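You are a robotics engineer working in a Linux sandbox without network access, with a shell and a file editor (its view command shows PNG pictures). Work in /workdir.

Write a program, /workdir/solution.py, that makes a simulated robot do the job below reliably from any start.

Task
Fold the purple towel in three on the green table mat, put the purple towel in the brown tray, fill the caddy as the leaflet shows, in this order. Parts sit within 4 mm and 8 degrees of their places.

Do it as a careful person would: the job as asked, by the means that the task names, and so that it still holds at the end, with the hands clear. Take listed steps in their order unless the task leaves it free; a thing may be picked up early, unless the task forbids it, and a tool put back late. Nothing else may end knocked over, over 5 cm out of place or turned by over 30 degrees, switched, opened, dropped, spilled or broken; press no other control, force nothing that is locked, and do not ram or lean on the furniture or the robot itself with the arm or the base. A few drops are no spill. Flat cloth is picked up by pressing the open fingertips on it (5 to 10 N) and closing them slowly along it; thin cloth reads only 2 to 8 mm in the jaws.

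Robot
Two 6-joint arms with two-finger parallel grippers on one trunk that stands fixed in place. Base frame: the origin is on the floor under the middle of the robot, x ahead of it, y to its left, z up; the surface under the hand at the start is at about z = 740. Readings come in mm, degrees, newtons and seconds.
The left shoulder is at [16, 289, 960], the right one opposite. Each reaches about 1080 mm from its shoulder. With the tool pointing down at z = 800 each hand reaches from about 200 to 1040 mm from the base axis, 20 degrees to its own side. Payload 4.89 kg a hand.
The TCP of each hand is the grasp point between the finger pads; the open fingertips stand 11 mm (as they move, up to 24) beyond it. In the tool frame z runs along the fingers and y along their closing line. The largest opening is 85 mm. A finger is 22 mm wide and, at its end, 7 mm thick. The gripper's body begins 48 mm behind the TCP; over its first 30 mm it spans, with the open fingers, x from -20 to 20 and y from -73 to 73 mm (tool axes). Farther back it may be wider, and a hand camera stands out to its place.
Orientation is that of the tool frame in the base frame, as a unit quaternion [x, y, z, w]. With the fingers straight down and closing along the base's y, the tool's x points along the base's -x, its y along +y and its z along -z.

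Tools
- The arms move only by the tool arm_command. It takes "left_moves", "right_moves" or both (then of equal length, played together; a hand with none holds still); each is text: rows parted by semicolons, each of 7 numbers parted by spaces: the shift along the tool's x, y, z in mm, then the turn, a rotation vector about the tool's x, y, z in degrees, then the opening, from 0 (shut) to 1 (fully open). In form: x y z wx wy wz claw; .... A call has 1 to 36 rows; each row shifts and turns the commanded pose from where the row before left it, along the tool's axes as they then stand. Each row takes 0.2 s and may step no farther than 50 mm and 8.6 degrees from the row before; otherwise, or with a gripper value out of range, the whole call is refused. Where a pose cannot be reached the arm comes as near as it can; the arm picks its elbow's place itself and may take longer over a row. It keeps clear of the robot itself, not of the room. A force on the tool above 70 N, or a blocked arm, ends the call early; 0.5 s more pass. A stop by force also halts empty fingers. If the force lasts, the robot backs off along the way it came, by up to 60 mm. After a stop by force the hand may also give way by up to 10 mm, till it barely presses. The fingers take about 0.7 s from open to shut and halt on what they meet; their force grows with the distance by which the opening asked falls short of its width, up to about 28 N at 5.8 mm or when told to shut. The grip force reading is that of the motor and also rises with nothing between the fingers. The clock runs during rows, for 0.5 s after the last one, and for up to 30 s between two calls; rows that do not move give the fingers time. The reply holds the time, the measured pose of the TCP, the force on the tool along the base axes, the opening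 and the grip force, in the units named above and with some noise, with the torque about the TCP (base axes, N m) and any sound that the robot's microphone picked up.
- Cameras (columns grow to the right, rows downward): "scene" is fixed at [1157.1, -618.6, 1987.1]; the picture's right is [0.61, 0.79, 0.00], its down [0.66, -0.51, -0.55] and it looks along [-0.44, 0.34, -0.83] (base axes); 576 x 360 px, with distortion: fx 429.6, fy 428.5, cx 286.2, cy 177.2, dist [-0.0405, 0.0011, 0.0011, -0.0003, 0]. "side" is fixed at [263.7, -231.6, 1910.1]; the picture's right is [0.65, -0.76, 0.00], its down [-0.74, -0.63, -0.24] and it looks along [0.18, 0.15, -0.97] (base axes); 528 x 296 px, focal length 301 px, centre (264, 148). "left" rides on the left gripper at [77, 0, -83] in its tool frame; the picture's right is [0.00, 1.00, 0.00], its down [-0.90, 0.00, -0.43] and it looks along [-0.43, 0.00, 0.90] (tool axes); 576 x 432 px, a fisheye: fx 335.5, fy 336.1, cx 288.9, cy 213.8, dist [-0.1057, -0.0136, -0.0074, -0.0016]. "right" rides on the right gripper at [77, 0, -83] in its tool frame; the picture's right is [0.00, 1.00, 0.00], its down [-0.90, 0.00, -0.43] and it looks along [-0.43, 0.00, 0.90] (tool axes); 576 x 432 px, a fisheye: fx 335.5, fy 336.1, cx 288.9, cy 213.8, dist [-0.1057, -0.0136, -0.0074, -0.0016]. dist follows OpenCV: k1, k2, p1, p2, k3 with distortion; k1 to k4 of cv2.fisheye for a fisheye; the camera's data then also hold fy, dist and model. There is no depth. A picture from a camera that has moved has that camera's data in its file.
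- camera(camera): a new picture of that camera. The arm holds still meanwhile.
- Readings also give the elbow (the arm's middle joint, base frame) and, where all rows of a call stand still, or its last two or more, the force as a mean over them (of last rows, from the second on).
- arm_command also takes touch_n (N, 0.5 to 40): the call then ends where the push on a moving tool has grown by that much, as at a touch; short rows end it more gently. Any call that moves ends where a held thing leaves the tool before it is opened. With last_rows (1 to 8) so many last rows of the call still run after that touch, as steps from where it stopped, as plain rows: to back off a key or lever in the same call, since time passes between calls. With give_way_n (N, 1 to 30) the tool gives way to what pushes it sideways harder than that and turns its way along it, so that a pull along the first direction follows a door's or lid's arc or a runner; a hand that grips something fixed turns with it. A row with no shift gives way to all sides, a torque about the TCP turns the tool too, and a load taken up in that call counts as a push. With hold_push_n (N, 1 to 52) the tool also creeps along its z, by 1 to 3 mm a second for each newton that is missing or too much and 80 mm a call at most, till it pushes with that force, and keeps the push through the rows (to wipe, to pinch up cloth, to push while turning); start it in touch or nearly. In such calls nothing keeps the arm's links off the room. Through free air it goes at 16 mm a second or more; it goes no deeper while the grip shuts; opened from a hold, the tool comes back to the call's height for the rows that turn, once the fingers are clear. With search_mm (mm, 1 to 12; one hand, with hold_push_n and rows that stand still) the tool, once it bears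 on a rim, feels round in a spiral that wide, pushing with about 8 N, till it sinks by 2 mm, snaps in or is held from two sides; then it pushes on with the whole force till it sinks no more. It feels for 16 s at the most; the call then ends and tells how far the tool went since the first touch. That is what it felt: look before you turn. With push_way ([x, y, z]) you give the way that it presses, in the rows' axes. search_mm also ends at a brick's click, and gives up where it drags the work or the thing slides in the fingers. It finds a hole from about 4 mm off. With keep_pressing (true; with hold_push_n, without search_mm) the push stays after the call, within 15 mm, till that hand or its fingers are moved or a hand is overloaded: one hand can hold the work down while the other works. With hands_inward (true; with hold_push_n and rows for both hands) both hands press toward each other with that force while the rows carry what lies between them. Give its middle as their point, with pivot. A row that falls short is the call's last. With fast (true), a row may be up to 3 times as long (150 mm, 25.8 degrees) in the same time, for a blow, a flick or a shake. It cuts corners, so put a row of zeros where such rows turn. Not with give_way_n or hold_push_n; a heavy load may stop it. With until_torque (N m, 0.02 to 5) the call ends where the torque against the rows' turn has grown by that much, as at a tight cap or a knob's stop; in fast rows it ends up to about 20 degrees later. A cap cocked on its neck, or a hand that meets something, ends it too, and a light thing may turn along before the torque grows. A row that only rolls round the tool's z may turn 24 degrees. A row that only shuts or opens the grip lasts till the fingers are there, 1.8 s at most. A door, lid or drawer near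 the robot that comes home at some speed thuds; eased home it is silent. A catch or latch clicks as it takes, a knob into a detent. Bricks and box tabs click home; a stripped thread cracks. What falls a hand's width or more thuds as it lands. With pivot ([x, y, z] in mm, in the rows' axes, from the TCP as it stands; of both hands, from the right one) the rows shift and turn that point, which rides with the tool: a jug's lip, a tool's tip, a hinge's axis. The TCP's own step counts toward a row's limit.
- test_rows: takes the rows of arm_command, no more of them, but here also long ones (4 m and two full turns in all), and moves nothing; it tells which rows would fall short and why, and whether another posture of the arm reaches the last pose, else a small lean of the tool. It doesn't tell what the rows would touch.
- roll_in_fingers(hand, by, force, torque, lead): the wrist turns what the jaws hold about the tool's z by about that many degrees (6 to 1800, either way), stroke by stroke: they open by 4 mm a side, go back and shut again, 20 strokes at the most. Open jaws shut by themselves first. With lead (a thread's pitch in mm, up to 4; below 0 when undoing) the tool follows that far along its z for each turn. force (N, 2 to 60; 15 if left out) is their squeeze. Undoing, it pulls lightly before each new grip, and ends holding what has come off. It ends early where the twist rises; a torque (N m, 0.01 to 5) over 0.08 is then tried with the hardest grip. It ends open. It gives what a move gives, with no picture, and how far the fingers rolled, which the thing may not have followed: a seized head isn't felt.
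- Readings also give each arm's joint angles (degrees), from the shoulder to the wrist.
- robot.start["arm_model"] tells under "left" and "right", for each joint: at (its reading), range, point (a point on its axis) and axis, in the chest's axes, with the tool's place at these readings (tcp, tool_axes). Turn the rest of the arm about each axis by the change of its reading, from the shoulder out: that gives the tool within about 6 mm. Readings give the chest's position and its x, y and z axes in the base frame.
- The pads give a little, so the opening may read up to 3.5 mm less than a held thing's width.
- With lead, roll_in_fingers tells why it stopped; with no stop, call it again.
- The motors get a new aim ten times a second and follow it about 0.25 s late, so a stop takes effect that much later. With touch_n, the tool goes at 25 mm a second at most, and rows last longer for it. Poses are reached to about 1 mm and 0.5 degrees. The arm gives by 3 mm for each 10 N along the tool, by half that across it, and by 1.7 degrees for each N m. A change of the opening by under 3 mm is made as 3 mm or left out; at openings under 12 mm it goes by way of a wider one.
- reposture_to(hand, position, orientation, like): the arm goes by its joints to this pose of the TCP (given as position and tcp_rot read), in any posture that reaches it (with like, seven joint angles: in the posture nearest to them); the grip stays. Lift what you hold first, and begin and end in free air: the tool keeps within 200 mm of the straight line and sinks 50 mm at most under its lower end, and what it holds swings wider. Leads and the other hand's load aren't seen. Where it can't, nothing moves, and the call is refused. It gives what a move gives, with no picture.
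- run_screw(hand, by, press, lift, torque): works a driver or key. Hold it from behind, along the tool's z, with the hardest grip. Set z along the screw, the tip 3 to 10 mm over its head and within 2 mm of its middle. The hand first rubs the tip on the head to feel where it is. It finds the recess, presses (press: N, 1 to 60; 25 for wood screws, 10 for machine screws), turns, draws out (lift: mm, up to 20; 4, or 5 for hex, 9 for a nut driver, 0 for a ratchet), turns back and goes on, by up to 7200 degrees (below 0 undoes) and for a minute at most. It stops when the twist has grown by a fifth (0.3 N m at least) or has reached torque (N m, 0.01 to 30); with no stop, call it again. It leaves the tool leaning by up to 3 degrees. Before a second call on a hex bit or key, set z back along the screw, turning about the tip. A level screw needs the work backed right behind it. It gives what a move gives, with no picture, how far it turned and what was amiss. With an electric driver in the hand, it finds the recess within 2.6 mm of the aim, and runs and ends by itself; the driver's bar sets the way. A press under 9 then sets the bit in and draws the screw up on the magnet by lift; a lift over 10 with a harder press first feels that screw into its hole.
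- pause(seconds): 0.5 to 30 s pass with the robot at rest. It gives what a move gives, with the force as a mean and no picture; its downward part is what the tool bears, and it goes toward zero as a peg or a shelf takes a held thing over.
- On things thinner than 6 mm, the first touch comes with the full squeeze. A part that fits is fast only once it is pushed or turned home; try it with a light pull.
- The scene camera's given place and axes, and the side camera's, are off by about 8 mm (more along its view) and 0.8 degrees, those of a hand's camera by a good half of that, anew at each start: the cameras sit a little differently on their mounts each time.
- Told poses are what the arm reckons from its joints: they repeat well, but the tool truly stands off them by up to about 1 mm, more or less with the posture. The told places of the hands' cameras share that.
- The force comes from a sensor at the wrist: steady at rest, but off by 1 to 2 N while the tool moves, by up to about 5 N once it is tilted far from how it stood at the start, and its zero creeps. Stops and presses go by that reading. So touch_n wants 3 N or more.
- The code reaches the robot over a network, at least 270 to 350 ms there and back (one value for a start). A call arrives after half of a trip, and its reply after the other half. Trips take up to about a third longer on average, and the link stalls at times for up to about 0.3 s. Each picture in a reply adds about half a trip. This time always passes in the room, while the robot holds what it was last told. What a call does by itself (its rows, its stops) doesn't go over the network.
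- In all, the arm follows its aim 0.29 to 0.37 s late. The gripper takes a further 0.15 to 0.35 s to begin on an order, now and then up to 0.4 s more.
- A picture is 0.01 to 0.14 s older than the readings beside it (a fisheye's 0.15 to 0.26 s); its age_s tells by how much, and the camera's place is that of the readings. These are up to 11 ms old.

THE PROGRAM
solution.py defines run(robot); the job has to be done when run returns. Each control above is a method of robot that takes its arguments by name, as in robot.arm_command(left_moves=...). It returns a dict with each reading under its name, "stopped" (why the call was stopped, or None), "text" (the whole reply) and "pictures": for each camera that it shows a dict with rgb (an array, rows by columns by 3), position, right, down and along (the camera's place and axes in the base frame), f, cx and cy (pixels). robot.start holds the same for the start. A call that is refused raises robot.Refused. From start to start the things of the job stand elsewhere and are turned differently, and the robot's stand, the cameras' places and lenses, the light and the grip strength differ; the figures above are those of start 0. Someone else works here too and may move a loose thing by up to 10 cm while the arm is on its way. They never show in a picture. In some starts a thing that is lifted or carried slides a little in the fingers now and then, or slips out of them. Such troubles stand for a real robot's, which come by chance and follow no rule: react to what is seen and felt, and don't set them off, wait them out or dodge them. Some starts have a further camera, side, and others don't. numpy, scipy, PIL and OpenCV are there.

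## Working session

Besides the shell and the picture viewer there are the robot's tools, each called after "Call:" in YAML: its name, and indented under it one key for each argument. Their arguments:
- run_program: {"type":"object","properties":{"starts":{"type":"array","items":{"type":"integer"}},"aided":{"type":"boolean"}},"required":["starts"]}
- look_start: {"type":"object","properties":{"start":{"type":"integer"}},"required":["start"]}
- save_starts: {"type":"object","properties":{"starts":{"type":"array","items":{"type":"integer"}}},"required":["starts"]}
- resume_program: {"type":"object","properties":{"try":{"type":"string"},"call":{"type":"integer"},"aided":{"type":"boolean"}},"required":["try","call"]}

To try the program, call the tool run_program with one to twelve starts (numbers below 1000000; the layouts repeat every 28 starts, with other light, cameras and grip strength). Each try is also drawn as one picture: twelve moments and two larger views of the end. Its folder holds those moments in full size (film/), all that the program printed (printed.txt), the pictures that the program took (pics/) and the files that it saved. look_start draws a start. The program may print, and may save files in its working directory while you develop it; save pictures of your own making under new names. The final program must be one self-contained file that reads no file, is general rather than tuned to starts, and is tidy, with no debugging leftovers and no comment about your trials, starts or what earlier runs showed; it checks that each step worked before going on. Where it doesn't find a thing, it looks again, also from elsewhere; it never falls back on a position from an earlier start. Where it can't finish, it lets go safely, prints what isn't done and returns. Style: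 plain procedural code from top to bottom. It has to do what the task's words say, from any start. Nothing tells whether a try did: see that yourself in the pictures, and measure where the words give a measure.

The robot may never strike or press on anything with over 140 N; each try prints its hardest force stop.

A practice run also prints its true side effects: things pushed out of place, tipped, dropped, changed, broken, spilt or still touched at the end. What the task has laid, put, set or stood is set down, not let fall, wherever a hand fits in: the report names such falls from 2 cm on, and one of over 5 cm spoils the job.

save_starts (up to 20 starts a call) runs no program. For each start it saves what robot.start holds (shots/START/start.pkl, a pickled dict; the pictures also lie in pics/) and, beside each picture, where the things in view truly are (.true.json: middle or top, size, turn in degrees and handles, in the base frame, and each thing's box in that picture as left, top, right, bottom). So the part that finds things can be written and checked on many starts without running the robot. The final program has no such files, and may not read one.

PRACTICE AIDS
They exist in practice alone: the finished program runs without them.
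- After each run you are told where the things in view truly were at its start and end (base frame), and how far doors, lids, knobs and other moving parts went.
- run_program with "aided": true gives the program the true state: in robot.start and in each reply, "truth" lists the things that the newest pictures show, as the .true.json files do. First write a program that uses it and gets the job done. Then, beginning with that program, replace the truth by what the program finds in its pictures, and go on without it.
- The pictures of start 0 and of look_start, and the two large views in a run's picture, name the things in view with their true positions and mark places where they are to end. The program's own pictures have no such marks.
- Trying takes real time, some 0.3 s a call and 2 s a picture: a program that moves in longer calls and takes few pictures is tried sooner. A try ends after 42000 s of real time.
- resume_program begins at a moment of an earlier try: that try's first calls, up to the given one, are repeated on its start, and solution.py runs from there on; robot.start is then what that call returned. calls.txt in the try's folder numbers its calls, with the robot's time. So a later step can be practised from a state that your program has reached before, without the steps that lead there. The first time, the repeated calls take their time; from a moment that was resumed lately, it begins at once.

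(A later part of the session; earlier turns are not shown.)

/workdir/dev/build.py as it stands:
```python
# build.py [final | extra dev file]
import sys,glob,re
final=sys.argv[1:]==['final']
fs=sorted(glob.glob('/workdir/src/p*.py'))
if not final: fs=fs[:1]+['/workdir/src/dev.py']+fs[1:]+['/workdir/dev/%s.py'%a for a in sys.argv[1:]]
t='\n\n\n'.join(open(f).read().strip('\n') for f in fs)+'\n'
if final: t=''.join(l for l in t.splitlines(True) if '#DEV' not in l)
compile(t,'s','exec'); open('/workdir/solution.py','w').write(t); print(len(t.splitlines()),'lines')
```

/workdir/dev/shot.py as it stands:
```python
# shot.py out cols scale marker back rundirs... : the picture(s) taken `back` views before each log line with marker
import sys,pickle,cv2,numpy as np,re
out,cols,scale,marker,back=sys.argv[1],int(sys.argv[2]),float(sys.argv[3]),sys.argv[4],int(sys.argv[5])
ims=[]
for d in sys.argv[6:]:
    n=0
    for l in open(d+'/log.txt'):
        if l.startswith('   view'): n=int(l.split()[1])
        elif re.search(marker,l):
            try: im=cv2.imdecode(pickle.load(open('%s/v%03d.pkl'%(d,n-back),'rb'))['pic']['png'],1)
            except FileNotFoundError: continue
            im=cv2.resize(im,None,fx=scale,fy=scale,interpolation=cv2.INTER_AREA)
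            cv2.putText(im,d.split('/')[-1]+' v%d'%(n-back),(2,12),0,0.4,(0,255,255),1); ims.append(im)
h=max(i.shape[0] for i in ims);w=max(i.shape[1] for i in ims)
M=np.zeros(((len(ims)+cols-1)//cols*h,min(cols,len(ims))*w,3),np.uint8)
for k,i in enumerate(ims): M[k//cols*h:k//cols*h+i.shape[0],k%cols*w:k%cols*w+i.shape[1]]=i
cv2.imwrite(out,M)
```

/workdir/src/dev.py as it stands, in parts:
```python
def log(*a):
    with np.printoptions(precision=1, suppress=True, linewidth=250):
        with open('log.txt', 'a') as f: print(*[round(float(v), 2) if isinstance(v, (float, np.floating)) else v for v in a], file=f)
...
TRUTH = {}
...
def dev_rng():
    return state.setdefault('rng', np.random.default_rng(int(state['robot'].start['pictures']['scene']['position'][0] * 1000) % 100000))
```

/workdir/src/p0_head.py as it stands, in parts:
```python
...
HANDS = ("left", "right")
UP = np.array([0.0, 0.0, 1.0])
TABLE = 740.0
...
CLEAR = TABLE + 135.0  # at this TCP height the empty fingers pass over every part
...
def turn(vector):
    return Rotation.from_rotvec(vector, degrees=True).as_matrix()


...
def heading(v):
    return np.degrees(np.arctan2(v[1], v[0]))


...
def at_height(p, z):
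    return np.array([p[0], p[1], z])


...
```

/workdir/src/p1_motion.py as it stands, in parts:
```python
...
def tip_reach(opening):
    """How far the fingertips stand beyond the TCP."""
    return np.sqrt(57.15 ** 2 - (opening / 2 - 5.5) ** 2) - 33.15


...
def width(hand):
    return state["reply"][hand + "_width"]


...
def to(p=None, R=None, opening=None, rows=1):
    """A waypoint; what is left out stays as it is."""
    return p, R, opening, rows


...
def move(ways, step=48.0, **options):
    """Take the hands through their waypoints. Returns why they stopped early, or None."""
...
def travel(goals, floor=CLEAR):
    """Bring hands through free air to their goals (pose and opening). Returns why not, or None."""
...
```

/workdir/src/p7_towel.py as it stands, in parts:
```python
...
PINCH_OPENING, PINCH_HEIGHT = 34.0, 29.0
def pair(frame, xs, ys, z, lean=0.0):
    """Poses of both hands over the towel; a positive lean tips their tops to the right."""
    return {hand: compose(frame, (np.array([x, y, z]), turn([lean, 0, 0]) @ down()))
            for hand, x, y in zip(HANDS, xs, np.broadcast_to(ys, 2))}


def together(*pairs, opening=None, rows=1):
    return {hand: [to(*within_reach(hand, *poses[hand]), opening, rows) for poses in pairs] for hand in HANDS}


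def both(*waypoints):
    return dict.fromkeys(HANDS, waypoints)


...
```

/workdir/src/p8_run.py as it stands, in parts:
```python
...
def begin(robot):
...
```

```bash
cd /workdir && cat > dev/x5.py <<'E'
def run(robot):
    begin(robot)
    rng = dev_rng()
    first = True
    for k in range(15):
        for t in robot.camera(camera='scene')['truth']: TRUTH[t['name']] = t
        C = np.array(TRUTH['purple towel']['own_corners'])
        frame = at_height(C[0], TABLE), turn(heading(C[1] - C[0]) * UP)
        L = np.linalg.norm((C[1] - C[0])[:2])
        op = [34, 46, 58][k % 3]
        ix = rng.uniform(16, 38, 2); iy = op / 2 + rng.uniform(-3, 13, 2)
        xs = np.array([ix[0], L - ix[1]]); ys = iy
        if first:
            travel({hand: (*pose, op) for hand, pose in pair(frame, xs, ys, CLEAR - TABLE).items()}); first = False
        move(together(pair(frame, xs, ys, PINCH_HEIGHT + 25), pair(frame, xs, ys, PINCH_HEIGHT + 12), opening=op, rows=2), 20)
        move(together(pair(frame, xs, ys, PINCH_HEIGHT + 1 + tip_reach(op) - tip_reach(34))), 5, touch_n=4)
        st = move(both(to(rows=5), to(opening=0, rows=int(op / 4.2)), to(rows=2)), hold_push_n=7)
        w0 = [width(h) for h in HANDS]
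        st2 = move(together(pair(frame, xs, ys + 10, 65), pair(frame, xs, ys + 50, 110)), 18)
        if st2: move(together(pair(frame, xs, ys + 50, 110)), 18)
        w1 = [width(h) for h in HANDS]
        for i in range(2): log('TRIAL', i, op, float(ix[i]), float(iy[i] - op / 2), w0[i], w1[i], int(bool(st)))
        move(together(pair(frame, xs, ys + 5, PINCH_HEIGHT + 25), pair(frame, xs, ys, PINCH_HEIGHT + 4)), 25)
        move(together(pair(frame, xs, ys, PINCH_HEIGHT + 1), opening=op + 11, rows=8), 25)
        move(together(pair(frame, xs, ys, PINCH_HEIGHT + 40), rows=3), 25)
E
python3 dev/build.py x5
```

```text
1535 lines
```

Call:
run_program:
  starts: [25,201,5,22,14,24,13,17]
  aided: true

```text
start 25: the program ran to its end; ended at 459 s after 145 calls; force stops 0; side effects: none; picture: runs/036_start25/film.png
truly, at the start (base frame, mm): purple towel middle [405.0, -159.0, 743.0], its own corners [[249.0, -383.0, 744.0], [547.0, -386.0, 743.0], [555.0, 56.0, 745.0], [257.0, 59.0, 743.0]], 100% lying open; green table mat top [405.0, -160.0, 740.0], turned -90.0 degrees; tray top [395.0, -546.0, 745.0], turned -90.0 degrees; white soap caddy middle [529.0, 132.0, 759.0], turned 176.0 degrees; slatted drainer middle [246.0, 268.0, 755.0], turned -46.0 degrees; pink soap middle [301.0, 156.0, 757.0], turned 107.0 degrees; small orange bottle middle [271.0, 20.0, 781.0], turned -100.0 degrees; small green bottle middle [385.0, 114.0, 784.0], turned -162.0 degrees; small blue bottle middle [378.0, 242.0, 784.0], turned 129.0 degrees; leaflet middle [751.0, -138.0, 873.0], turned -86.0 degrees; green linen box middle [555.0, 364.0, 775.0], turned -90.0 degrees; caddy board middle [390.0, 185.0, 744.0], turned -90.0 degrees; teal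 t-shirt middle [740.0, -663.0, 770.0], its own corners (two of the hem, then the upper outer ends) [[686.0, -679.0, 741.0], [698.0, -617.0, 741.0], [722.0, -567.0, 741.0], [785.0, -681.0, 741.0]], the middle of its top edge [728.0, -612.0, 773.0], 21% lying open; brown tray middle [395.0, -546.0, 754.0], turned -90.0 degrees
truly, at the end (base frame, mm): purple towel middle [372.0, -141.0, 757.0], its own corners [[268.0, -166.0, 753.0], [535.0, -167.0, 747.0], [483.0, -33.0, 744.0], [211.0, -85.0, 743.0]], 37% lying open; green table mat top [405.0, -160.0, 740.0], turned -90.0 degrees; tray top [395.0, -552.0, 745.0], turned -91.0 degrees; white soap caddy middle [529.0, 132.0, 759.0], turned 176.0 degrees; slatted drainer middle [246.0, 268.0, 755.0], turned -46.0 degrees; pink soap middle [301.0, 156.0, 757.0], turned 107.0 degrees; small orange bottle middle [179.0, -83.0, 753.0], turned -162.0 degrees; small green bottle middle [385.0, 114.0, 784.0], turned -162.0 degrees; small blue bottle middle [378.0, 242.0, 784.0], turned 129.0 degrees; leaflet middle [751.0, -138.0, 873.0], turned -86.0 degrees; caddy board middle [390.0, 185.0, 744.0], turned -90.0 degrees; brown tray middle [395.0, -552.0, 754.0], turned -91.0 degrees

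start 201: the program ran to its end; ended at 416 s after 162 calls; force stops 0; side effects: none; picture: runs/036_start201/film.png
truly, at the start (base frame, mm): purple towel middle [405.0, -209.0, 743.0], its own corners [[249.0, -433.0, 744.0], [547.0, -436.0, 743.0], [555.0, 6.0, 745.0], [257.0, 9.0, 743.0]], 100% lying open; green table mat top [405.0, -210.0, 740.0], turned -90.0 degrees; tray top [396.0, -591.0, 745.0], turned -82.0 degrees; white soap caddy middle [511.0, 142.0, 759.0], turned -90.0 degrees; slatted drainer middle [268.0, 227.0, 753.0], turned 175.0 degrees; pink soap middle [316.0, 119.0, 757.0], turned -14.0 degrees; small orange bottle middle [419.0, 33.0, 776.0], turned 156.0 degrees; small green bottle middle [338.0, 39.0, 776.0], turned 112.0 degrees; small blue bottle middle [342.0, 222.0, 784.0], turned 63.0 degrees; leaflet middle [745.0, -185.0, 873.0], turned -105.0 degrees; caddy board middle [419.0, 142.0, 744.0], turned -90.0 degrees; green linen box middle [560.0, 320.0, 775.0], turned -90.0 degrees; teal t-shirt middle [740.0, -713.0, 770.0], its own corners (two of the hem, then the upper outer ends) [[686.0, -729.0, 741.0], [698.0, -667.0, 741.0], [722.0, -617.0, 741.0], [785.0, -731.0, 741.0]], the middle of its top edge [728.0, -662.0, 773.0], 21% lying open; brown tray middle [396.0, -591.0, 754.0], turned -82.0 degrees
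truly, at the end (base frame, mm): purple towel middle [382.0, -132.0, 756.0], its own corners [[207.0, -172.0, 746.0], [491.0, -119.0, 743.0], [549.0, -40.0, 745.0], [277.0, -56.0, 743.0]], 33% lying open; green table mat top [405.0, -210.0, 740.0], turned -90.0 degrees; tray top [396.0, -603.0, 745.0], turned -85.0 degrees; white soap caddy middle [511.0, 142.0, 759.0], turned -90.0 degrees; slatted drainer middle [268.0, 227.0, 753.0], turned 175.0 degrees; pink soap middle [316.0, 119.0, 757.0], turned -14.0 degrees; small orange bottle middle [419.0, 33.0, 776.0], turned 156.0 degrees; small green bottle middle [338.0, 39.0, 776.0], turned 112.0 degrees; small blue bottle middle [342.0, 222.0, 784.0], turned 63.0 degrees; leaflet middle [745.0, -185.0, 873.0], turned -105.0 degrees; caddy board middle [419.0, 142.0, 744.0], turned -90.0 degrees; brown tray middle [396.0, -603.0, 754.0], turned -85.0 degrees

start 5: the program ran to its end; ended at 349 s after 233 calls; force stops 0; side effects: pressed on the robot itself with the arm or base; picture: runs/036_start5/film.png
truly, at the start (base frame, mm): purple towel middle [405.0, -209.0, 743.0], its own corners [[249.0, -433.0, 744.0], [547.0, -436.0, 743.0], [555.0, 6.0, 745.0], [257.0, 9.0, 743.0]], 100% lying open; green table mat top [405.0, -210.0, 740.0], turned -90.0 degrees; tray top [396.0, -591.0, 745.0], turned -82.0 degrees; white soap caddy middle [511.0, 142.0, 759.0], turned -90.0 degrees; slatted drainer middle [268.0, 227.0, 753.0], turned 175.0 degrees; pink soap middle [316.0, 119.0, 757.0], turned -14.0 degrees; small orange bottle middle [419.0, 33.0, 776.0], turned 157.0 degrees; small green bottle middle [338.0, 40.0, 776.0], turned 112.0 degrees; small blue bottle middle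 [342.0, 222.0, 784.0], turned 63.0 degrees; caddy board middle [419.0, 143.0, 744.0], turned -90.0 degrees; green linen box middle [560.0, 320.0, 775.0], turned -90.0 degrees; leaflet middle [745.0, -185.0, 873.0], turned -105.0 degrees; teal t-shirt middle [740.0, -713.0, 770.0], its own corners (two of the hem, then the upper outer ends) [[686.0, -729.0, 741.0], [699.0, -666.0, 741.0], [722.0, -617.0, 741.0], [785.0, -730.0, 741.0]], the middle of its top edge [728.0, -662.0, 773.0], 21% lying open; brown tray middle [396.0, -591.0, 754.0], turned -82.0 degrees
truly, at the end (base frame, mm): purple towel middle [397.0, -243.0, 743.0], its own corners [[237.0, -462.0, 743.0], [527.0, -452.0, 743.0], [551.0, -31.0, 744.0], [253.0, -28.0, 743.0]], 100% lying open; green table mat top [405.0, -210.0, 740.0], turned -90.0 degrees; tray top [396.0, -591.0, 745.0], turned -82.0 degrees; white soap caddy middle [511.0, 142.0, 759.0], turned -90.0 degrees; slatted drainer middle [268.0, 227.0, 753.0], turned 175.0 degrees; pink soap middle [316.0, 119.0, 757.0], turned -14.0 degrees; small orange bottle middle [419.0, 33.0, 776.0], turned 157.0 degrees; small green bottle middle [338.0, 40.0, 776.0], turned 112.0 degrees; small blue bottle middle [342.0, 222.0, 784.0], turned 63.0 degrees; brown tray middle [396.0, -591.0, 754.0], turned -82.0 degrees; leaflet middle [745.0, -185.0, 873.0], turned -105.0 degrees; teal t-shirt middle [740.0, -713.0, 770.0], its own corners (two of the hem, then the upper outer ends) [[686.0, -729.0, 741.0], [699.0, -666.0, 741.0], [722.0, -617.0, 741.0], [785.0, -730.0, 741.0]], the middle of its top edge [728.0, -662.0, 773.0], 21% lying open

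start 22: the program ran to its end; ended at 412 s after 143 calls; force stops 0; side effects: none; picture: runs/036_start22/film.png
truly, at the start (base frame, mm): purple towel middle [555.0, -109.0, 743.0], its own corners [[399.0, -333.0, 744.0], [697.0, -336.0, 743.0], [705.0, 106.0, 745.0], [407.0, 109.0, 743.0]], 100% lying open; green table mat top [555.0, -110.0, 740.0], turned -90.0 degrees; tray top [546.0, -528.0, 745.0], turned -95.0 degrees; white soap caddy middle [632.0, 235.0, 759.0], turned -90.0 degrees; slatted drainer middle [421.0, 326.0, 756.0], turned 124.0 degrees; pink soap middle [437.0, 120.0, 756.0], turned 109.0 degrees; small orange bottle middle [524.0, 77.0, 781.0], turned -38.0 degrees; small green bottle middle [521.0, 171.0, 784.0], turned 78.0 degrees; small blue bottle middle [532.0, 263.0, 784.0], turned -118.0 degrees; caddy board middle [540.0, 235.0, 744.0], turned -90.0 degrees; green linen box middle [706.0, 420.0, 775.0], turned -95.0 degrees; brown tray middle [546.0, -528.0, 754.0], turned -95.0 degrees; leaflet middle [917.0, -28.0, 873.0], turned -87.0 degrees
truly, at the end (base frame, mm): purple towel middle [561.0, -146.0, 756.0], its own corners [[456.0, -106.0, 743.0], [684.0, -288.0, 747.0], [671.0, -8.0, 744.0], [394.0, -82.0, 743.0]], 44% lying open; green table mat top [555.0, -110.0, 740.0], turned -90.0 degrees; tray top [545.0, -535.0, 745.0], turned -96.0 degrees; white soap caddy middle [632.0, 235.0, 759.0], turned -90.0 degrees; slatted drainer middle [421.0, 326.0, 756.0], turned 124.0 degrees; pink soap middle [437.0, 120.0, 754.0], turned 110.0 degrees; small orange bottle middle [557.0, -2.0, 755.0], turned -164.0 degrees; small green bottle middle [521.0, 171.0, 784.0], turned 78.0 degrees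; small blue bottle middle [532.0, 263.0, 784.0], turned -118.0 degrees; leaflet middle [917.0, -28.0, 873.0], turned -87.0 degrees; brown tray middle [545.0, -535.0, 754.0], turned -96.0 degrees; caddy board middle [540.0, 235.0, 744.0], turned -90.0 degrees; teal t-shirt middle [890.0, -613.0, 770.0], its own corners (two of the hem, then the upper outer ends) [[836.0, -629.0, 741.0], [848.0, -567.0, 741.0], [872.0, -517.0, 741.0], [935.0, -631.0, 741.0]], the middle of its top edge [878.0, -562.0, 773.0], 21% lying open

start 14: the program ran to its end; ended at 460 s after 198 calls; force stops 0; side effects: gt shampoo is still touched; gt towel is still touched; picture: runs/036_start14/film.png
truly, at the start (base frame, mm): purple towel middle [405.0, -159.0, 743.0], its own corners [[249.0, -383.0, 744.0], [547.0, -386.0, 743.0], [555.0, 56.0, 745.0], [257.0, 59.0, 743.0]], 100% lying open; green table mat top [405.0, -160.0, 740.0], turned -90.0 degrees; tray top [423.0, -556.0, 745.0], turned -83.0 degrees; white soap caddy middle [500.0, 182.0, 759.0], turned -92.0 degrees; slatted drainer middle [303.0, 260.0, 756.0], turned 24.0 degrees; pink soap middle [329.0, 117.0, 757.0], turned -121.0 degrees; small orange bottle middle [431.0, 28.0, 781.0], turned -104.0 degrees; small green bottle middle [340.0, 49.0, 781.0], turned -60.0 degrees; small blue bottle middle [397.0, 247.0, 784.0], turned 175.0 degrees; leaflet middle [754.0, -2.0, 873.0], turned -71.0 degrees; caddy board middle [408.0, 184.0, 744.0], turned -92.0 degrees; brown tray middle [423.0, -556.0, 754.0], turned -83.0 degrees; teal t-shirt middle [740.0, -663.0, 770.0], its own corners (two of the hem, then the upper outer ends) [[686.0, -679.0, 741.0], [698.0, -617.0, 741.0],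 [722.0, -567.0, 741.0], [785.0, -681.0, 741.0]], the middle of its top edge [728.0, -612.0, 773.0], 21% lying open; green linen box middle [560.0, 370.0, 775.0], turned -90.0 degrees
truly, at the end (base frame, mm): purple towel middle [390.0, 7.0, 758.0], its own corners [[267.0, -105.0, 743.0], [445.0, 72.0, 770.0], [493.0, 89.0, 743.0], [254.0, -8.0, 743.0]], 25% lying open; green table mat top [405.0, -160.0, 740.0], turned -90.0 degrees; tray top [423.0, -556.0, 745.0], turned -83.0 degrees; white soap caddy middle [500.0, 182.0, 759.0], turned -92.0 degrees; slatted drainer middle [303.0, 260.0, 756.0], turned 24.0 degrees; pink soap middle [329.0, 117.0, 757.0], turned -121.0 degrees; small orange bottle middle [387.0, 93.0, 761.0], turned 161.0 degrees; small green bottle middle [311.0, 33.0, 753.0], turned -165.0 degrees; small blue bottle middle [397.0, 247.0, 784.0], turned 175.0 degrees; caddy board middle [408.0, 185.0, 744.0], turned -92.0 degrees; green linen box middle [560.0, 370.0, 775.0], turned -90.0 degrees; leaflet middle [754.0, -2.0, 873.0], turned -71.0 degrees

start 24: the program ran to its end; ended at 376 s after 140 calls; force stops 0; side effects: none; picture: runs/036_start24/film.png
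truly, at the start (base frame, mm): purple towel middle [555.0, -109.0, 743.0], its own corners [[399.0, -333.0, 744.0], [697.0, -336.0, 743.0], [705.0, 106.0, 745.0], [407.0, 109.0, 743.0]], 100% lying open; green table mat top [555.0, -110.0, 740.0], turned -90.0 degrees; tray top [555.0, -534.0, 745.0], turned -90.0 degrees; white soap caddy middle [675.0, 139.0, 759.0], turned 95.0 degrees; slatted drainer middle [444.0, 261.0, 756.0], turned -47.0 degrees; pink soap middle [559.0, 150.0, 757.0], turned -58.0 degrees; small orange bottle middle [545.0, 83.0, 781.0], turned 148.0 degrees; small green bottle middle [417.0, 76.0, 781.0], turned -10.0 degrees; small blue bottle middle [525.0, 337.0, 776.0], turned 104.0 degrees; caddy board middle [587.0, 211.0, 744.0], turned -90.0 degrees; brown tray middle [555.0, -534.0, 754.0], turned -90.0 degrees; green linen box middle [678.0, 402.0, 775.0], turned -95.0 degrees
truly, at the end (base frame, mm): purple towel middle [544.0, -246.0, 745.0], its own corners [[385.0, -346.0, 743.0], [647.0, -452.0, 745.0], [716.0, -70.0, 745.0], [426.0, -17.0, 743.0]], 88% lying open; green table mat top [555.0, -110.0, 740.0], turned -90.0 degrees; tray top [552.0, -566.0, 745.0], turned -94.0 degrees; white soap caddy middle [675.0, 139.0, 759.0], turned 95.0 degrees; slatted drainer middle [444.0, 261.0, 756.0], turned -47.0 degrees; pink soap middle [559.0, 150.0, 757.0], turned -58.0 degrees; small orange bottle middle [560.0, -57.0, 781.0], turned 142.0 degrees; small green bottle middle [432.0, -50.0, 781.0], turned -14.0 degrees; small blue bottle middle [525.0, 337.0, 776.0], turned 104.0 degrees; brown tray middle [552.0, -566.0, 754.0], turned -94.0 degrees; teal t-shirt middle [890.0, -613.0, 770.0], its own corners (two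 of the hem, then the upper outer ends) [[836.0, -629.0, 741.0], [849.0, -566.0, 741.0], [872.0, -517.0, 741.0], [935.0, -630.0, 741.0]], the middle of its top edge [878.0, -562.0, 773.0], 21% lying open; black thumb nut middle [595.0, -399.0, 396.0], turned -90.0 degrees; black thumb nut middle [595.0, -469.0, 396.0], turned -90.0 degrees; clamp bar middle [710.0, -532.0, 402.0], turned 0.0 degrees; stamp board middle [710.0, -465.0, 388.0], turned -90.0 degrees; long wall middle [585.0, -225.0, 408.0], turned 90.0 degrees

start 13: the program ran to its end; ended at 437 s after 187 calls; force stops 0; side effects: none; picture: runs/036_start13/film.png
truly, at the start (base frame, mm): purple towel middle [505.0, -209.0, 743.0], its own corners [[349.0, -433.0, 744.0], [647.0, -436.0, 743.0], [655.0, 6.0, 744.0], [357.0, 9.0, 743.0]], 100% lying open; green table mat top [505.0, -210.0, 740.0], turned -90.0 degrees; tray top [509.0, -591.0, 745.0], turned -78.0 degrees; white soap caddy middle [635.0, 137.0, 759.0], turned -2.0 degrees; slatted drainer middle [352.0, 223.0, 756.0], turned 73.0 degrees; pink soap middle [476.0, 61.0, 757.0], turned -98.0 degrees; small orange bottle middle [420.0, -21.0, 781.0], turned 119.0 degrees; small green bottle middle [546.0, -14.0, 757.0], turned 180.0 degrees; small blue bottle middle [328.0, 47.0, 784.0], turned 87.0 degrees; brown tray middle [509.0, -591.0, 754.0], turned -78.0 degrees; caddy board middle [475.0, 139.0, 744.0], turned -88.0 degrees; green linen box middle [660.0, 320.0, 775.0], turned -90.0 degrees; leaflet middle [876.0, -125.0, 873.0], turned -94.0 degrees
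truly, at the end (base frame, mm): purple towel middle [509.0, -249.0, 750.0], its own corners [[370.0, -262.0, 752.0], [619.0, -314.0, 748.0], [652.0, -91.0, 745.0], [359.0, -94.0, 743.0]], 58% lying open; green table mat top [505.0, -210.0, 740.0], turned -90.0 degrees; tray top [509.0, -610.0, 745.0], turned -82.0 degrees; white soap caddy middle [635.0, 137.0, 759.0], turned -2.0 degrees; slatted drainer middle [352.0, 223.0, 756.0], turned 73.0 degrees; pink soap middle [476.0, 61.0, 757.0], turned -98.0 degrees; small orange bottle middle [423.0, -115.0, 781.0], turned 122.0 degrees; small green bottle middle [546.0, -107.0, 757.0], turned 180.0 degrees; small blue bottle middle [328.0, 47.0, 784.0], turned 87.0 degrees; brown tray middle [509.0, -610.0, 754.0], turned -82.0 degrees; leaflet middle [876.0, -125.0, 873.0], turned -94.0 degrees

start 17: the program ran to its end; ended at 461 s after 152 calls; force stops 0; side effects: gt tray was pushed out of place; picture: runs/036_start17/film.png
truly, at the start (base frame, mm): purple towel middle [555.0, -59.0, 743.0], its own corners [[399.0, -283.0, 744.0], [697.0, -285.0, 746.0], [705.0, 156.0, 745.0], [406.0, 159.0, 743.0]], 100% lying open; green table mat top [555.0, -60.0, 740.0], turned -90.0 degrees; tray top [552.0, -415.0, 745.0], turned -86.0 degrees; white soap caddy middle [667.0, 256.0, 759.0], turned -71.0 degrees; slatted drainer middle [388.0, 290.0, 756.0], turned -68.0 degrees; pink soap middle [455.0, 130.0, 755.0], turned -31.0 degrees; small orange bottle middle [495.0, 301.0, 784.0], turned -54.0 degrees; small green bottle middle [550.0, 154.0, 781.0], turned -134.0 degrees; small blue bottle middle [529.0, 417.0, 753.0], turned -179.0 degrees; caddy board middle [540.0,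 285.0, 744.0], turned -90.0 degrees; green linen box middle [711.0, 466.0, 775.0], turned -91.0 degrees; brown tray middle [552.0, -415.0, 754.0], turned -86.0 degrees
truly, at the end (base frame, mm): purple towel middle [528.0, -157.0, 749.0], its own corners [[410.0, -173.0, 744.0], [686.0, -285.0, 743.0], [675.0, 0.0, 745.0], [399.0, 30.0, 743.0]], 62% lying open; green table mat top [555.0, -60.0, 740.0], turned -90.0 degrees; tray top [544.0, -487.0, 745.0], turned -94.0 degrees; white soap caddy middle [667.0, 256.0, 759.0], turned -71.0 degrees; slatted drainer middle [388.0, 290.0, 756.0], turned -68.0 degrees; pink soap middle [445.0, -1.0, 755.0], turned -36.0 degrees; small orange bottle middle [495.0, 301.0, 784.0], turned -54.0 degrees; small green bottle middle [526.0, 9.0, 781.0], turned -132.0 degrees; small blue bottle middle [529.0, 417.0, 753.0], turned -179.0 degrees; brown tray middle [544.0, -487.0, 754.0], turned -94.0 degrees; teal t-shirt middle [890.0, -563.0, 770.0], its own corners (two of the hem, then the upper outer ends) [[836.0, -579.0, 741.0], [848.0, -517.0, 741.0], [872.0, -467.0, 741.0], [935.0, -581.0, 741.0]], the middle of its top edge [878.0, -512.0, 773.0], 21% lying open; leaflet middle [927.0, -27.0, 873.0], turned -81.0 degrees
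```

```bash
cd /workdir; cat > /tmp/an.py <<'E'
import glob,numpy as np,cv2
R=[]
for d in sorted(glob.glob('runs/036_*')):
    r=[list(map(float,l.split()[1:])) for l in open(d+'/log.txt') if l.startswith('TRIAL')]
    r=np.array(r); print(d,len(r),'lost',[(int(x[0]),int(x[1]),int(x[2]),int(x[3]),x[4]) for x in r.tolist() if x[5]<1]); R.append(r)
R=np.vstack(R); im=np.full((420,1500,3),255,np.uint8)
for k,op in enumerate((34,46,58)):
    r=R[R[:,1]==op]; print(op,len(r),'empty',(r[:,4]<1).sum(),'lost',((r[:,4]>1)&(r[:,5]<1)).sum(),'weak',((r[:,5]>1)&(r[:,5]<3.3)).sum(),'stopped',r[:,6].sum(),np.percentile(r[:,5],[10,50,90]))
    for h,_,ix,iy,w0,w1,st in r:
        p=(int(k*500+(ix-15)*20),int(20+(iy+3)*24)); cv2.putText(im,'%.1f'%w1,p,0,0.4,(0,0,255) if w1<1 else (0,140,255) if w1<3.3 else (0,120,0) if w1<5 else (200,0,0),1)
cv2.imwrite('/tmp/a.png',im)
E
python3 /tmp/an.py
```

```text
runs/036_start13 30 lost [(1, 34, 25, -2, 0.0), (1, 46, 32, 0, 0.0), (0, 34, 31, 3, 2.5)]
runs/036_start14 30 lost [(0, 34, 23, 7, 0.0), (0, 34, 18, 10, 16.8), (0, 46, 30, 8, 0.0), (0, 58, 37, 8, 1.7)]
runs/036_start17 30 lost [(1, 34, 20, 2, 0.0), (1, 34, 28, 0, 1.1), (0, 34, 28, 1, 3.0), (1, 34, 23, 1, 4.1), (1, 34, 17, 4, 1.5), (1, 46, 17, -1, 0.0)]
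runs/036_start201 30 lost [(0, 46, 34, 1, 4.7)]
runs/036_start22 30 lost [(1, 34, 24, -2, 0.0), (0, 34, 23, 1, 0.0), (1, 46, 24, 5, 0.0), (1, 58, 28, 5, 1.2), (1, 34, 23, 8, 0.0), (1, 46, 18, 3, 0.0)]
runs/036_start24 30 lost []
runs/036_start25 30 lost [(0, 34, 16, 3, 0.0), (1, 46, 29, -2, 0.0), (1, 46, 20, 8, 0.0), (1, 58, 16, 8, 0.0), (1, 34, 25, 4, 0.0), (1, 46, 28, -2, 0.0), (1, 58, 23, 10, 0.0)]
runs/036_start5 30 lost [(0, 34, 16, 0, 12.5), (1, 34, 36, 11, 12.9), (0, 46, 19, -2, 4.0), (1, 46, 26, 9, 5.3), (0, 58, 18, 0, 8.9), (1, 58, 23, 4, 8.9), (0, 34, 16, 2, 0.0), (1, 34, 35, -1, 0.0), (0, 34, 28, 7, 4.0), (1, 34, 21, 4, 4.3), (0, 46, 25, 0, 9.2), (1, 46, 32, 11, 8.2), (0, 58, 20, 0, 22.1), (1, 58, 28, 5, 22.8), (0, 34, 16, 1, 4.0), (1, 34, 28, 8, 4.3), (0, 46, 33, 8, 28.1), (1, 46, 29, 1, 28.1), (0, 58, 18, 9, 40.3), (1, 58, 20, 4, 39.9), (0, 34, 19, 3, 9.2), (1, 34, 22, 0, 7.9), (0, 46, 25, -2, 9.2), (1, 46, 34, -1, 9.2), (0, 58, 29, 8, 30.7), (1, 58, 34, 4, 31.7)]
34 80 empty 10 lost 14 weak 2 stopped 12.0 [0.   4.3  7.92]
46 80 empty 8 lost 9 weak 2 stopped 8.0 [0.   4.8  9.04]
58 80 empty 2 lost 10 weak 5 stopped 8.0 [ 0.    6.05 10.83]
```

View /tmp/a.png

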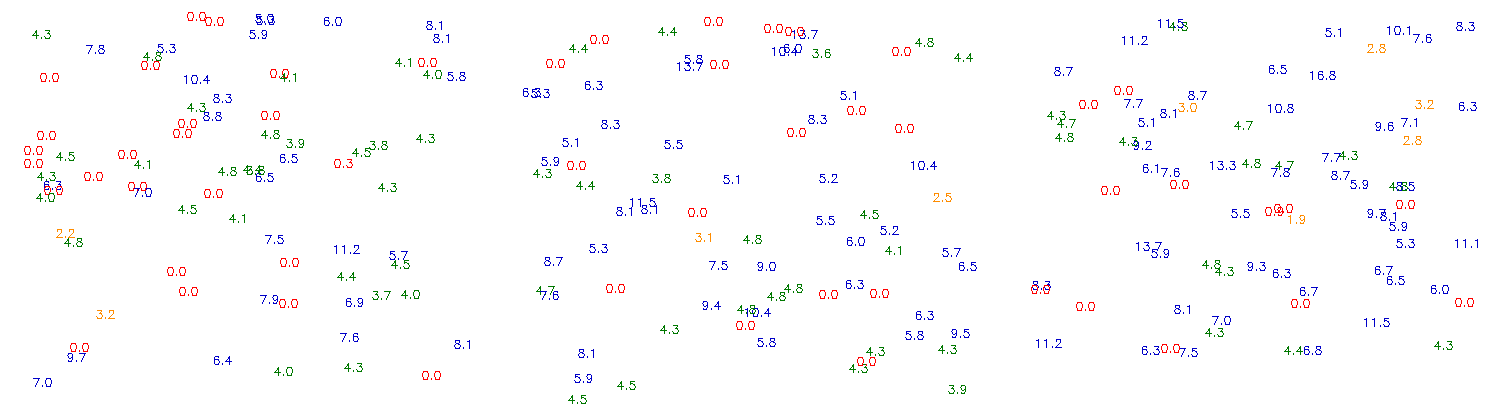

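```bash
cd /workdir && sed -E 's/ e \[[^]]*\]//g; s/  +/ /g' runs/036_start5/log.txt | cut -c1-260 | head -22; for s in 25 201 22 14 24 13 17; do echo -n "$s: "; grep TRIAL runs/036_start$s/log.txt | awk '{printf "%s%.0f,%.0f:%s>%s ", ($2==0? "| "$3" ":""), $4,$5,$6,$7}' | cut -c1-420; done; ls runs/036_start25/pics | head -40 | tr '\n' ' '
```

```text
 t=4.5 l [ 274.2 -409.4 878.3] F [ 0.2 -0.1 0.4] w 33.7 r [ 510.5 -406.3 874.8] F [ 0.5 -0.6 0.2] w 34.3 out of reach ['left hand out of reach, approached as far as the arm can: row 15 (row 15: the arm would meet the other arm; short by 12.0 mm and 0.0 degrees
 t=6.9 l [ 274.1 -409. 873.6] F [-0.2 -0.2 -0.3] w 33.7 r [ 511.4 -407.2 858.3] F [ 0.3 0.1 -0.1] w 34.3 out of reach ['left hand out of reach, approached as far as the arm can: row 1 (row 1: the arm would meet the other arm; short by 13.0 mm and 0.0 degrees)'
 t=12.4 l [ 269.2 -413.5 818.3] F [-0.1 0.1 0.1] w 33.7 r [ 511.2 -407. 786.7] F [0. 0. 0.4] w 34.3 {'touch_n': 4} out of reach ['left hand out of reach, approached as far as the arm can: row 17 (row 17: the arm would meet the other arm; short by 5.0 mm and 0.
 t=17.6 l [ 279.2 -414.4 789.9] F [ 0.1 0. -0.3] w 12.5 r [ 511.5 -405.9 768.3] F [-0.3 -0.3 2.3] w 12.9 {'hold_push_n': 7} stopped in row 10 (left hand): the arm was blocked (forearm on the other arm); the command ['the right upper arm leant on something, up 
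 t=21.1 l [ 266.2 -366.7 849.8] F [-0.4 -0.2 -0.4] w 0.0 r [ 511.3 -357. 849.8] F [-0.1 -0.6 -0.1] w 0.0 ['the right forearm leant on something, up to 8 N']
TRIAL 0 34 16.98 -0.44 12.5 0.0 1
TRIAL 1 34 36.08 11.96 12.9 0.0 1
 t=22.6 l [ 266.1 -398.1 810.9] F [0.1 0. 0.1] w 0.0 r [ 511.3 -394. 803. ] F [ 0. -0.1 0.1] w 0.0 out of reach ['left hand out of reach, approached as far as the arm can: row 3 (row 3: the arm would meet the other arm; short by 22.0 mm and 0.0 degrees)', 'rig
 t=25.1 l [ 266.2 -398.3 810.4] F [ 0.1 -0.1 -0.4] w 17.2 r [ 511.4 -394.3 802.1] F [-0.1 -0.9 -0.2] w 17.2 stopped in row 3 (left hand): the arm was blocked (arm near the other arm); the commanded 
 t=27.8 l [ 265.3 -405.6 808.6] F [-0.5 -0.5 0. ] w 45.2 r [ 511.3 -399.9 805. ] F [ 0.2 -0.7 -0.4] w 45.2 stopped in row 3 (left hand): the arm was blocked (arm near the other arm); the commanded 
 t=30.5 l [ 265.5 -405.6 809. ] F [0. 0.1 0. ] w 45.2 r [ 511.4 -399.6 805. ] F [ 0. -1. 0.4] w 45.2 stopped in row 2 (left hand): the arm was blocked (arm near the other arm); the commanded 
 t=32.8 l [ 265.5 -405.6 809.1] F [0.2 0.1 0.1] w 45.2 r [ 511.4 -399.6 805. ] F [-0.3 -0.4 -0.1] w 45.2 {'touch_n': 4} stopped in row 2 (left hand): the arm was blocked (arm near the other arm); the commanded 
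 t=37.7 l [ 275.4 -406.1 787.1] F [-0.4 -0.3 0.4] w 4.0 r [ 512.3 -398.9 781. ] F [-0.1 -0.3 0.5] w 9.6 {'hold_push_n': 7} stopped in row 14 (right hand): the arm was blocked (upper arm on the other arm); the comm ['the right upper arm leant on something, up t
 t=41.0 l [ 269.4 -363.3 849.5] F [-0.1 -0.3 -0.2] w 0.0 r [ 518.9 -354.6 848.9] F [-0.1 -0.2 0. ] w 0.0 
TRIAL 0 46 19.47 -2.03 4.0 0.0 1
TRIAL 1 46 26.78 9.91 5.3 0.0 1
 t=42.6 l [ 268.5 -400. 804.1] F [ 0.1 -0.2 0.2] w 0.0 r [ 517.8 -391.8 802.1] F [-0.2 0.1 0.1] w 0.0 out of reach ['left hand out of reach, approached as far as the arm can: row 3 (row 3: the arm would meet the other arm; short by 13.0 mm and 0.0 degrees)', '
 t=45.0 l [ 268.5 -400.1 803.4] F [-0.3 -0.3 0. ] w 13.9 r [ 517.9 -392.6 801.4] F [-0.4 -0.4 -0.1] w 13.9 stopped in row 2 (left hand): the arm was blocked (arm near the other arm); the commanded 
 t=48.4 l [ 268.5 -412.8 808.5] F [0.1 0. 0.2] w 57.8 r [ 518.8 -404.4 808.9] F [ 0.1 0.2 -0.2] w 57.8 
 t=49.8 l [ 268.5 -412.7 808.7] F [-0.2 -0.1 0. ] w 57.8 r [ 518.9 -404.3 809. ] F [-0.3 0.3 0.4] w 57.8 stopped in row 2 (left hand): the arm was blocked (arm near the other arm); the commanded 
 t=52.2 l [ 268.5 -412.8 808.6] F [ 0. -0.1 -0.2] w 57.8 r [ 518.9 -404.4 803.5] F [ 0. -0.3 0. ] w 57.8 {'touch_n': 4} out of reach ['left hand out of reach, approached as far as the arm can: row 1 (row 1: the arm would meet the other arm; short by 5.0 mm and
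 t=57.6 l [ 278.4 -412. 779.6] F [-0.9 0. 0.6] w 8.9 r [ 518.7 -403.6 775.5] F [-0.2 0. 0.4] w 8.9 {'hold_push_n': 7} stopped in row 16 (right hand): the arm was blocked (upper arm on the other arm); the comm ['the right upper arm leant on something, up to 71 
25: | 34 33,2:3.8>3.8 27,3:4.5>3.8 | 46 35,10:6.1>5.8 27,9:4.8>4.8 | 58 34,4:4.8>4.8 34,8:7.7>6.7 | 34 16,3:0.0>0.0 37,-0:8.3>5.8 | 46 18,2:5.1>5.1 27,6:6.7>4.8 | 58 25,7:4.8>4.8 29,5:6.7>1.9 | 34 26,11:7.7>6.4 26,3:4.8>4.8 | 46 23,4:6.1>3.8 29,-2:0.0>0.0 | 58 30,8:8.3>6.7 36,1:3.2>3.2 | 34 22,4:8.3>7.0 20,9:3.5>3.2 | 46 30,1:9.3>8.3 20,8:0.0>0.0 | 58 27,7:9.6>9.3 17,8:0.0>0.0 | 34 17,12:8.3>7.0 25,4:0.0>0.0 | 46 28,7:9.
201: | 34 36,2:4.3>4.3 28,-3:5.0>5.0 | 46 35,2:4.7>0.0 37,5:8.6>2.5 | 58 18,1:4.7>4.7 37,11:4.7>4.3 | 34 29,12:4.0>4.0 32,12:4.3>4.3 | 46 28,11:6.8>5.8 31,-1:7.2>3.6 | 58 34,8:7.6>6.5 36,-2:7.6>7.6 | 34 17,5:6.1>4.0 35,9:4.0>4.0 | 46 17,9:7.9>7.6 24,-1:6.1>5.8 | 58 25,10:7.2>4.3 34,-2:10.8>10.1 | 34 29,3:7.2>6.5 36,-1:4.3>4.0 | 46 25,9:9.4>9.4 20,2:10.4>8.3 | 58 33,10:12.2>11.5 33,5:11.9>9.7 | 34 28,9:8.6>7.9 18,11:10.4>9
22: | 34 22,3:4.1>4.1 29,-0:4.1>4.1 | 46 34,7:4.1>4.1 29,-2:6.5>6.0 | 58 38,-3:8.3>8.3 30,11:6.8>6.8 | 34 28,4:6.8>6.5 35,-1:4.4>4.1 | 46 23,-2:4.4>4.4 19,4:4.4>4.4 | 58 17,8:8.3>8.3 31,3:7.7>7.7 | 34 26,0:8.3>8.3 24,-3:0.0>0.0 | 46 38,-1:4.4>4.4 19,7:5.3>5.3 | 58 36,8:8.8>6.0 21,1:8.0>7.7 | 34 24,2:0.0>0.0 26,5:4.4>4.1 | 46 18,-2:4.8>4.4 24,5:0.0>0.0 | 58 29,11:6.5>4.4 28,5:1.2>0.9 | 34 25,1:8.8>8.8 24,8:0.0>0.0 | 46 38
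14: | 34 33,3:4.5>4.5 28,2:4.8>4.8 | 46 21,12:4.8>4.5 17,0:8.1>5.3 | 58 34,6:6.4>5.9 32,4:6.7>5.9 | 34 38,11:8.4>8.1 23,-2:7.3>5.3 | 46 18,13:7.3>4.5 37,13:6.4>3.9 | 58 35,2:2.8>2.8 22,2:11.5>9.2 | 34 23,8:0.0>0.0 24,-0:11.5>10.4 | 46 25,6:3.6>3.1 27,9:11.5>10.4 | 58 32,4:9.5>8.7 30,-1:17.9>16.8 | 34 32,10:8.4>7.6 32,7:13.2>11.2 | 46 30,-2:14.8>13.7 21,5:12.3>11.5 | 58 18,2:6.4>4.8 22,7:15.1>13.7 | 34 18,11:16.8>0.0 36,-
24: | 34 28,6:8.1>7.5 35,7:4.8>4.5 | 46 32,0:5.7>5.1 28,9:6.0>4.8 | 58 27,3:5.1>4.8 23,1:8.7>8.1 | 34 29,2:4.5>3.9 22,-1:4.8>4.8 | 46 37,7:9.9>5.7 16,0:8.7>6.3 | 58 22,1:5.1>5.1 29,8:6.9>6.3 | 34 32,9:7.2>6.9 24,5:4.5>4.5 | 46 26,4:6.9>5.1 33,5:4.8>4.5 | 58 28,1:11.1>10.8 24,11:8.1>7.5 | 34 18,6:8.7>4.8 34,7:9.3>5.7 | 46 36,-2:6.9>4.8 32,6:6.3>6.0 | 58 31,-2:5.1>5.1 24,9:8.4>8.1 | 34 31,-3:13.2>6.0 18,3:7.5>4.5 | 46 25,7
13: | 34 17,4:4.3>4.3 34,4:4.3>4.3 | 46 17,4:4.3>4.3 23,10:4.7>4.3 | 58 26,8:4.3>4.3 27,2:5.9>4.7 | 34 24,1:4.7>4.3 25,-3:0.0>0.0 | 46 37,11:6.5>4.3 32,1:0.0>0.0 | 58 35,1:7.1>7.1 29,3:4.7>4.7 | 34 34,9:3.7>3.7 17,-2:4.7>4.3 | 46 38,7:7.8>6.5 32,12:4.3>4.3 | 58 35,6:5.9>5.3 34,2:9.9>9.6 | 34 28,-3:5.3>5.3 37,-2:9.3>8.1 | 46 17,8:6.5>4.7 21,5:8.4>8.1 | 58 33,-2:3.7>2.8 17,1:4.7>4.3 | 34 32,3:2.5>0.3 27,-2:6.5>5.9 | 46 19,
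17: | 34 18,6:3.0>2.2 21,3:0.0>0.0 | 46 31,4:6.3>5.2 32,8:8.1>6.3 | 58 38,6:11.8>11.1 23,-3:8.1>4.8 | 34 19,-2:8.1>7.8 28,-1:1.1>0.0 | 46 23,2:7.0>5.5 22,5:9.6>8.1 | 58 35,4:8.5>8.5 23,7:6.3>5.9 | 34 28,1:3.0>0.0 24,1:4.1>0.0 | 46 19,12:5.9>5.9 17,3:6.7>5.9 | 58 22,11:6.3>6.3 26,10:7.8>7.0 | 34 32,8:4.4>4.4 27,3:4.8>4.4 | 46 31,6:5.9>5.5 36,9:6.7>6.3 | 58 27,5:5.9>5.5 29,4:8.5>7.8 | 34 17,4:6.7>6.3 17,4:1.5>0.0 | 46 34,6
000_left.json 000_left.png 000_right.json 000_right.png 000_scene.json 000_scene.png 000_side.json 000_side.png 001_scene.json 001_scene.png 015_scene.json 015_scene.png 027_scene.json 027_scene.png 039_scene.json 039_scene.png 051_scene.json 051_scene.png 063_scene.json 063_scene.png 075_scene.json 075_scene.png 087_scene.json 087_scene.png 098_scene.json 098_scene.png 109_scene.json 109_scene.png 121_scene.json 121_scene.png 133_scene.json 133_scene.png 144_scene.json 144_scene.png 155_scene.json 155_scene.png 166_scene.json 166_scene.png 
```

```bash
cd /workdir && python3 dev/shot.py /tmp/a.png 4 0.62 "TOWEL seen" 0 runs/035_start5; grep -E "TOWEL|^ARC|^HANG|^SLIDE|^PINCH" runs/035_start5/log.txt | sed -E 's/ hull.*\]\]//; s/  +/ /g' | head -40
```

```text
TOWEL seen [ 400.3 -209.8] yaw -1.54 [310. 454.6] fill 0.94
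TOWEL true [[249, -433, 744], [547, -436, 743], [555, 6, 745], [257, 9, 743]] 745.0 1.0
TOWEL seen [ 402. -209.1] yaw -1.57 [309.5 452.1] fill 0.93
TOWEL true [[249, -433, 744], [547, -436, 743], [555, 6, 745], [257, 9, 743]] 745.0 1.0
PINCH 1 [-131.7 124.9] [195.7 198.7] 0
ARC 1 20 [-101.5 -101.5]
TOWEL seen [ 398.5 -202.4] yaw -0.99 [309.1 434.3] fill 0.87
TOWEL true [[248, -418, 744], [547, -419, 743], [490, 8, 744], [263, 17, 744]] 779.0 0.93
PINCH -1 [-129.3 124.9] [-195.9 -189.5] 45
SLIDE 1 57 [226.3 218. ]
TOWEL seen [ 393.4 -158.3] yaw -1.01 [307.2 422.7] fill 0.9
TOWEL true [[243, -369, 744], [542, -370, 743], [490, 50, 745], [269, 52, 753]] 770.0 0.92
PINCH -1 [-130.2 124.1] [-190.1 -185.6] 5
SLIDE 1 17 [182.1 174.1]
TOWEL seen [ 392. -149.2] yaw -1.34 [306.7 414.7] fill 0.9
TOWEL true [[241, -355, 744], [540, -358, 743], [487, 51, 751], [269, 54, 754]] 774.0 0.91
PINCH -1 [-129.9 124.5] [-186. -182.] 5
SLIDE 1 17 [178.2 163.8]
TOWEL seen [ 390.6 -140.2] yaw -1.36 [307.9 404.7] fill 0.9
TOWEL true [[239, -341, 744], [538, -344, 743], [487, 51, 751], [268, 57, 756]] 777.0 0.88
PINCH -1 [-130.6 123.8] [-181. -175.] 5
SLIDE 1 17 [173.3 161. ]
TOWEL seen [ 391.2 -132.5] yaw -1.05 [307.1 398.5] fill 0.89
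TOWEL true [[242, -331, 744], [541, -330, 743], [486, 51, 751], [268, 65, 755]] 779.0 0.87
PINCH -1 [-130.2 124.1] [-178. -169.4] 0
HANG -1 [ 519.5 92.2 1196.4] [ 0. 0.3 -0.9]
TOWEL seen [ 405.4 -123.2] yaw -5.32 [303.1 436.1] fill 0.85
TOWEL true [[244, -329, 743], [534, -344, 743], [566, 66, 751], [300, 1, 743]] 778.0 0.87
PINCH -1 [-127.7 125.3] [-195.8 -182. ] 0
TOWEL seen [ 408.4 -125.5] yaw -4.82 [305.6 437.8] fill 0.86
TOWEL true [[246, -331, 743], [531, -356, 745], [567, 67, 751], [299, 1, 743]] 775.0 0.89
PINCH -1 [-128.8 119.9] [-197.9 -193.1] 0
HANG -1 [ 544.9 66.9 1196.4] [ 0. 0. -1.]
TOWEL seen [ 419.5 -139.7] yaw -9.87 [300.6 442.9] fill 0.9
TOWEL true [[245, -334, 743], [530, -372, 744], [587, 50, 750], [337, 9, 743]] 778.0 0.94
PINCH -1 [-125.1 123.1] [-200.3 -182.2] 5
SLIDE 1 17 [185.1 187.7]
TOWEL seen [ 422. -135.] yaw -10.05 [300.5 444.6] fill 0.9
TOWEL true [[245, -329, 743], [537, -364, 745], [591, 59, 753], [340, 16, 743]] 768.0 0.94
PINCH -1 [-125.5 126.9] [-200.9 -183.5] 0
```

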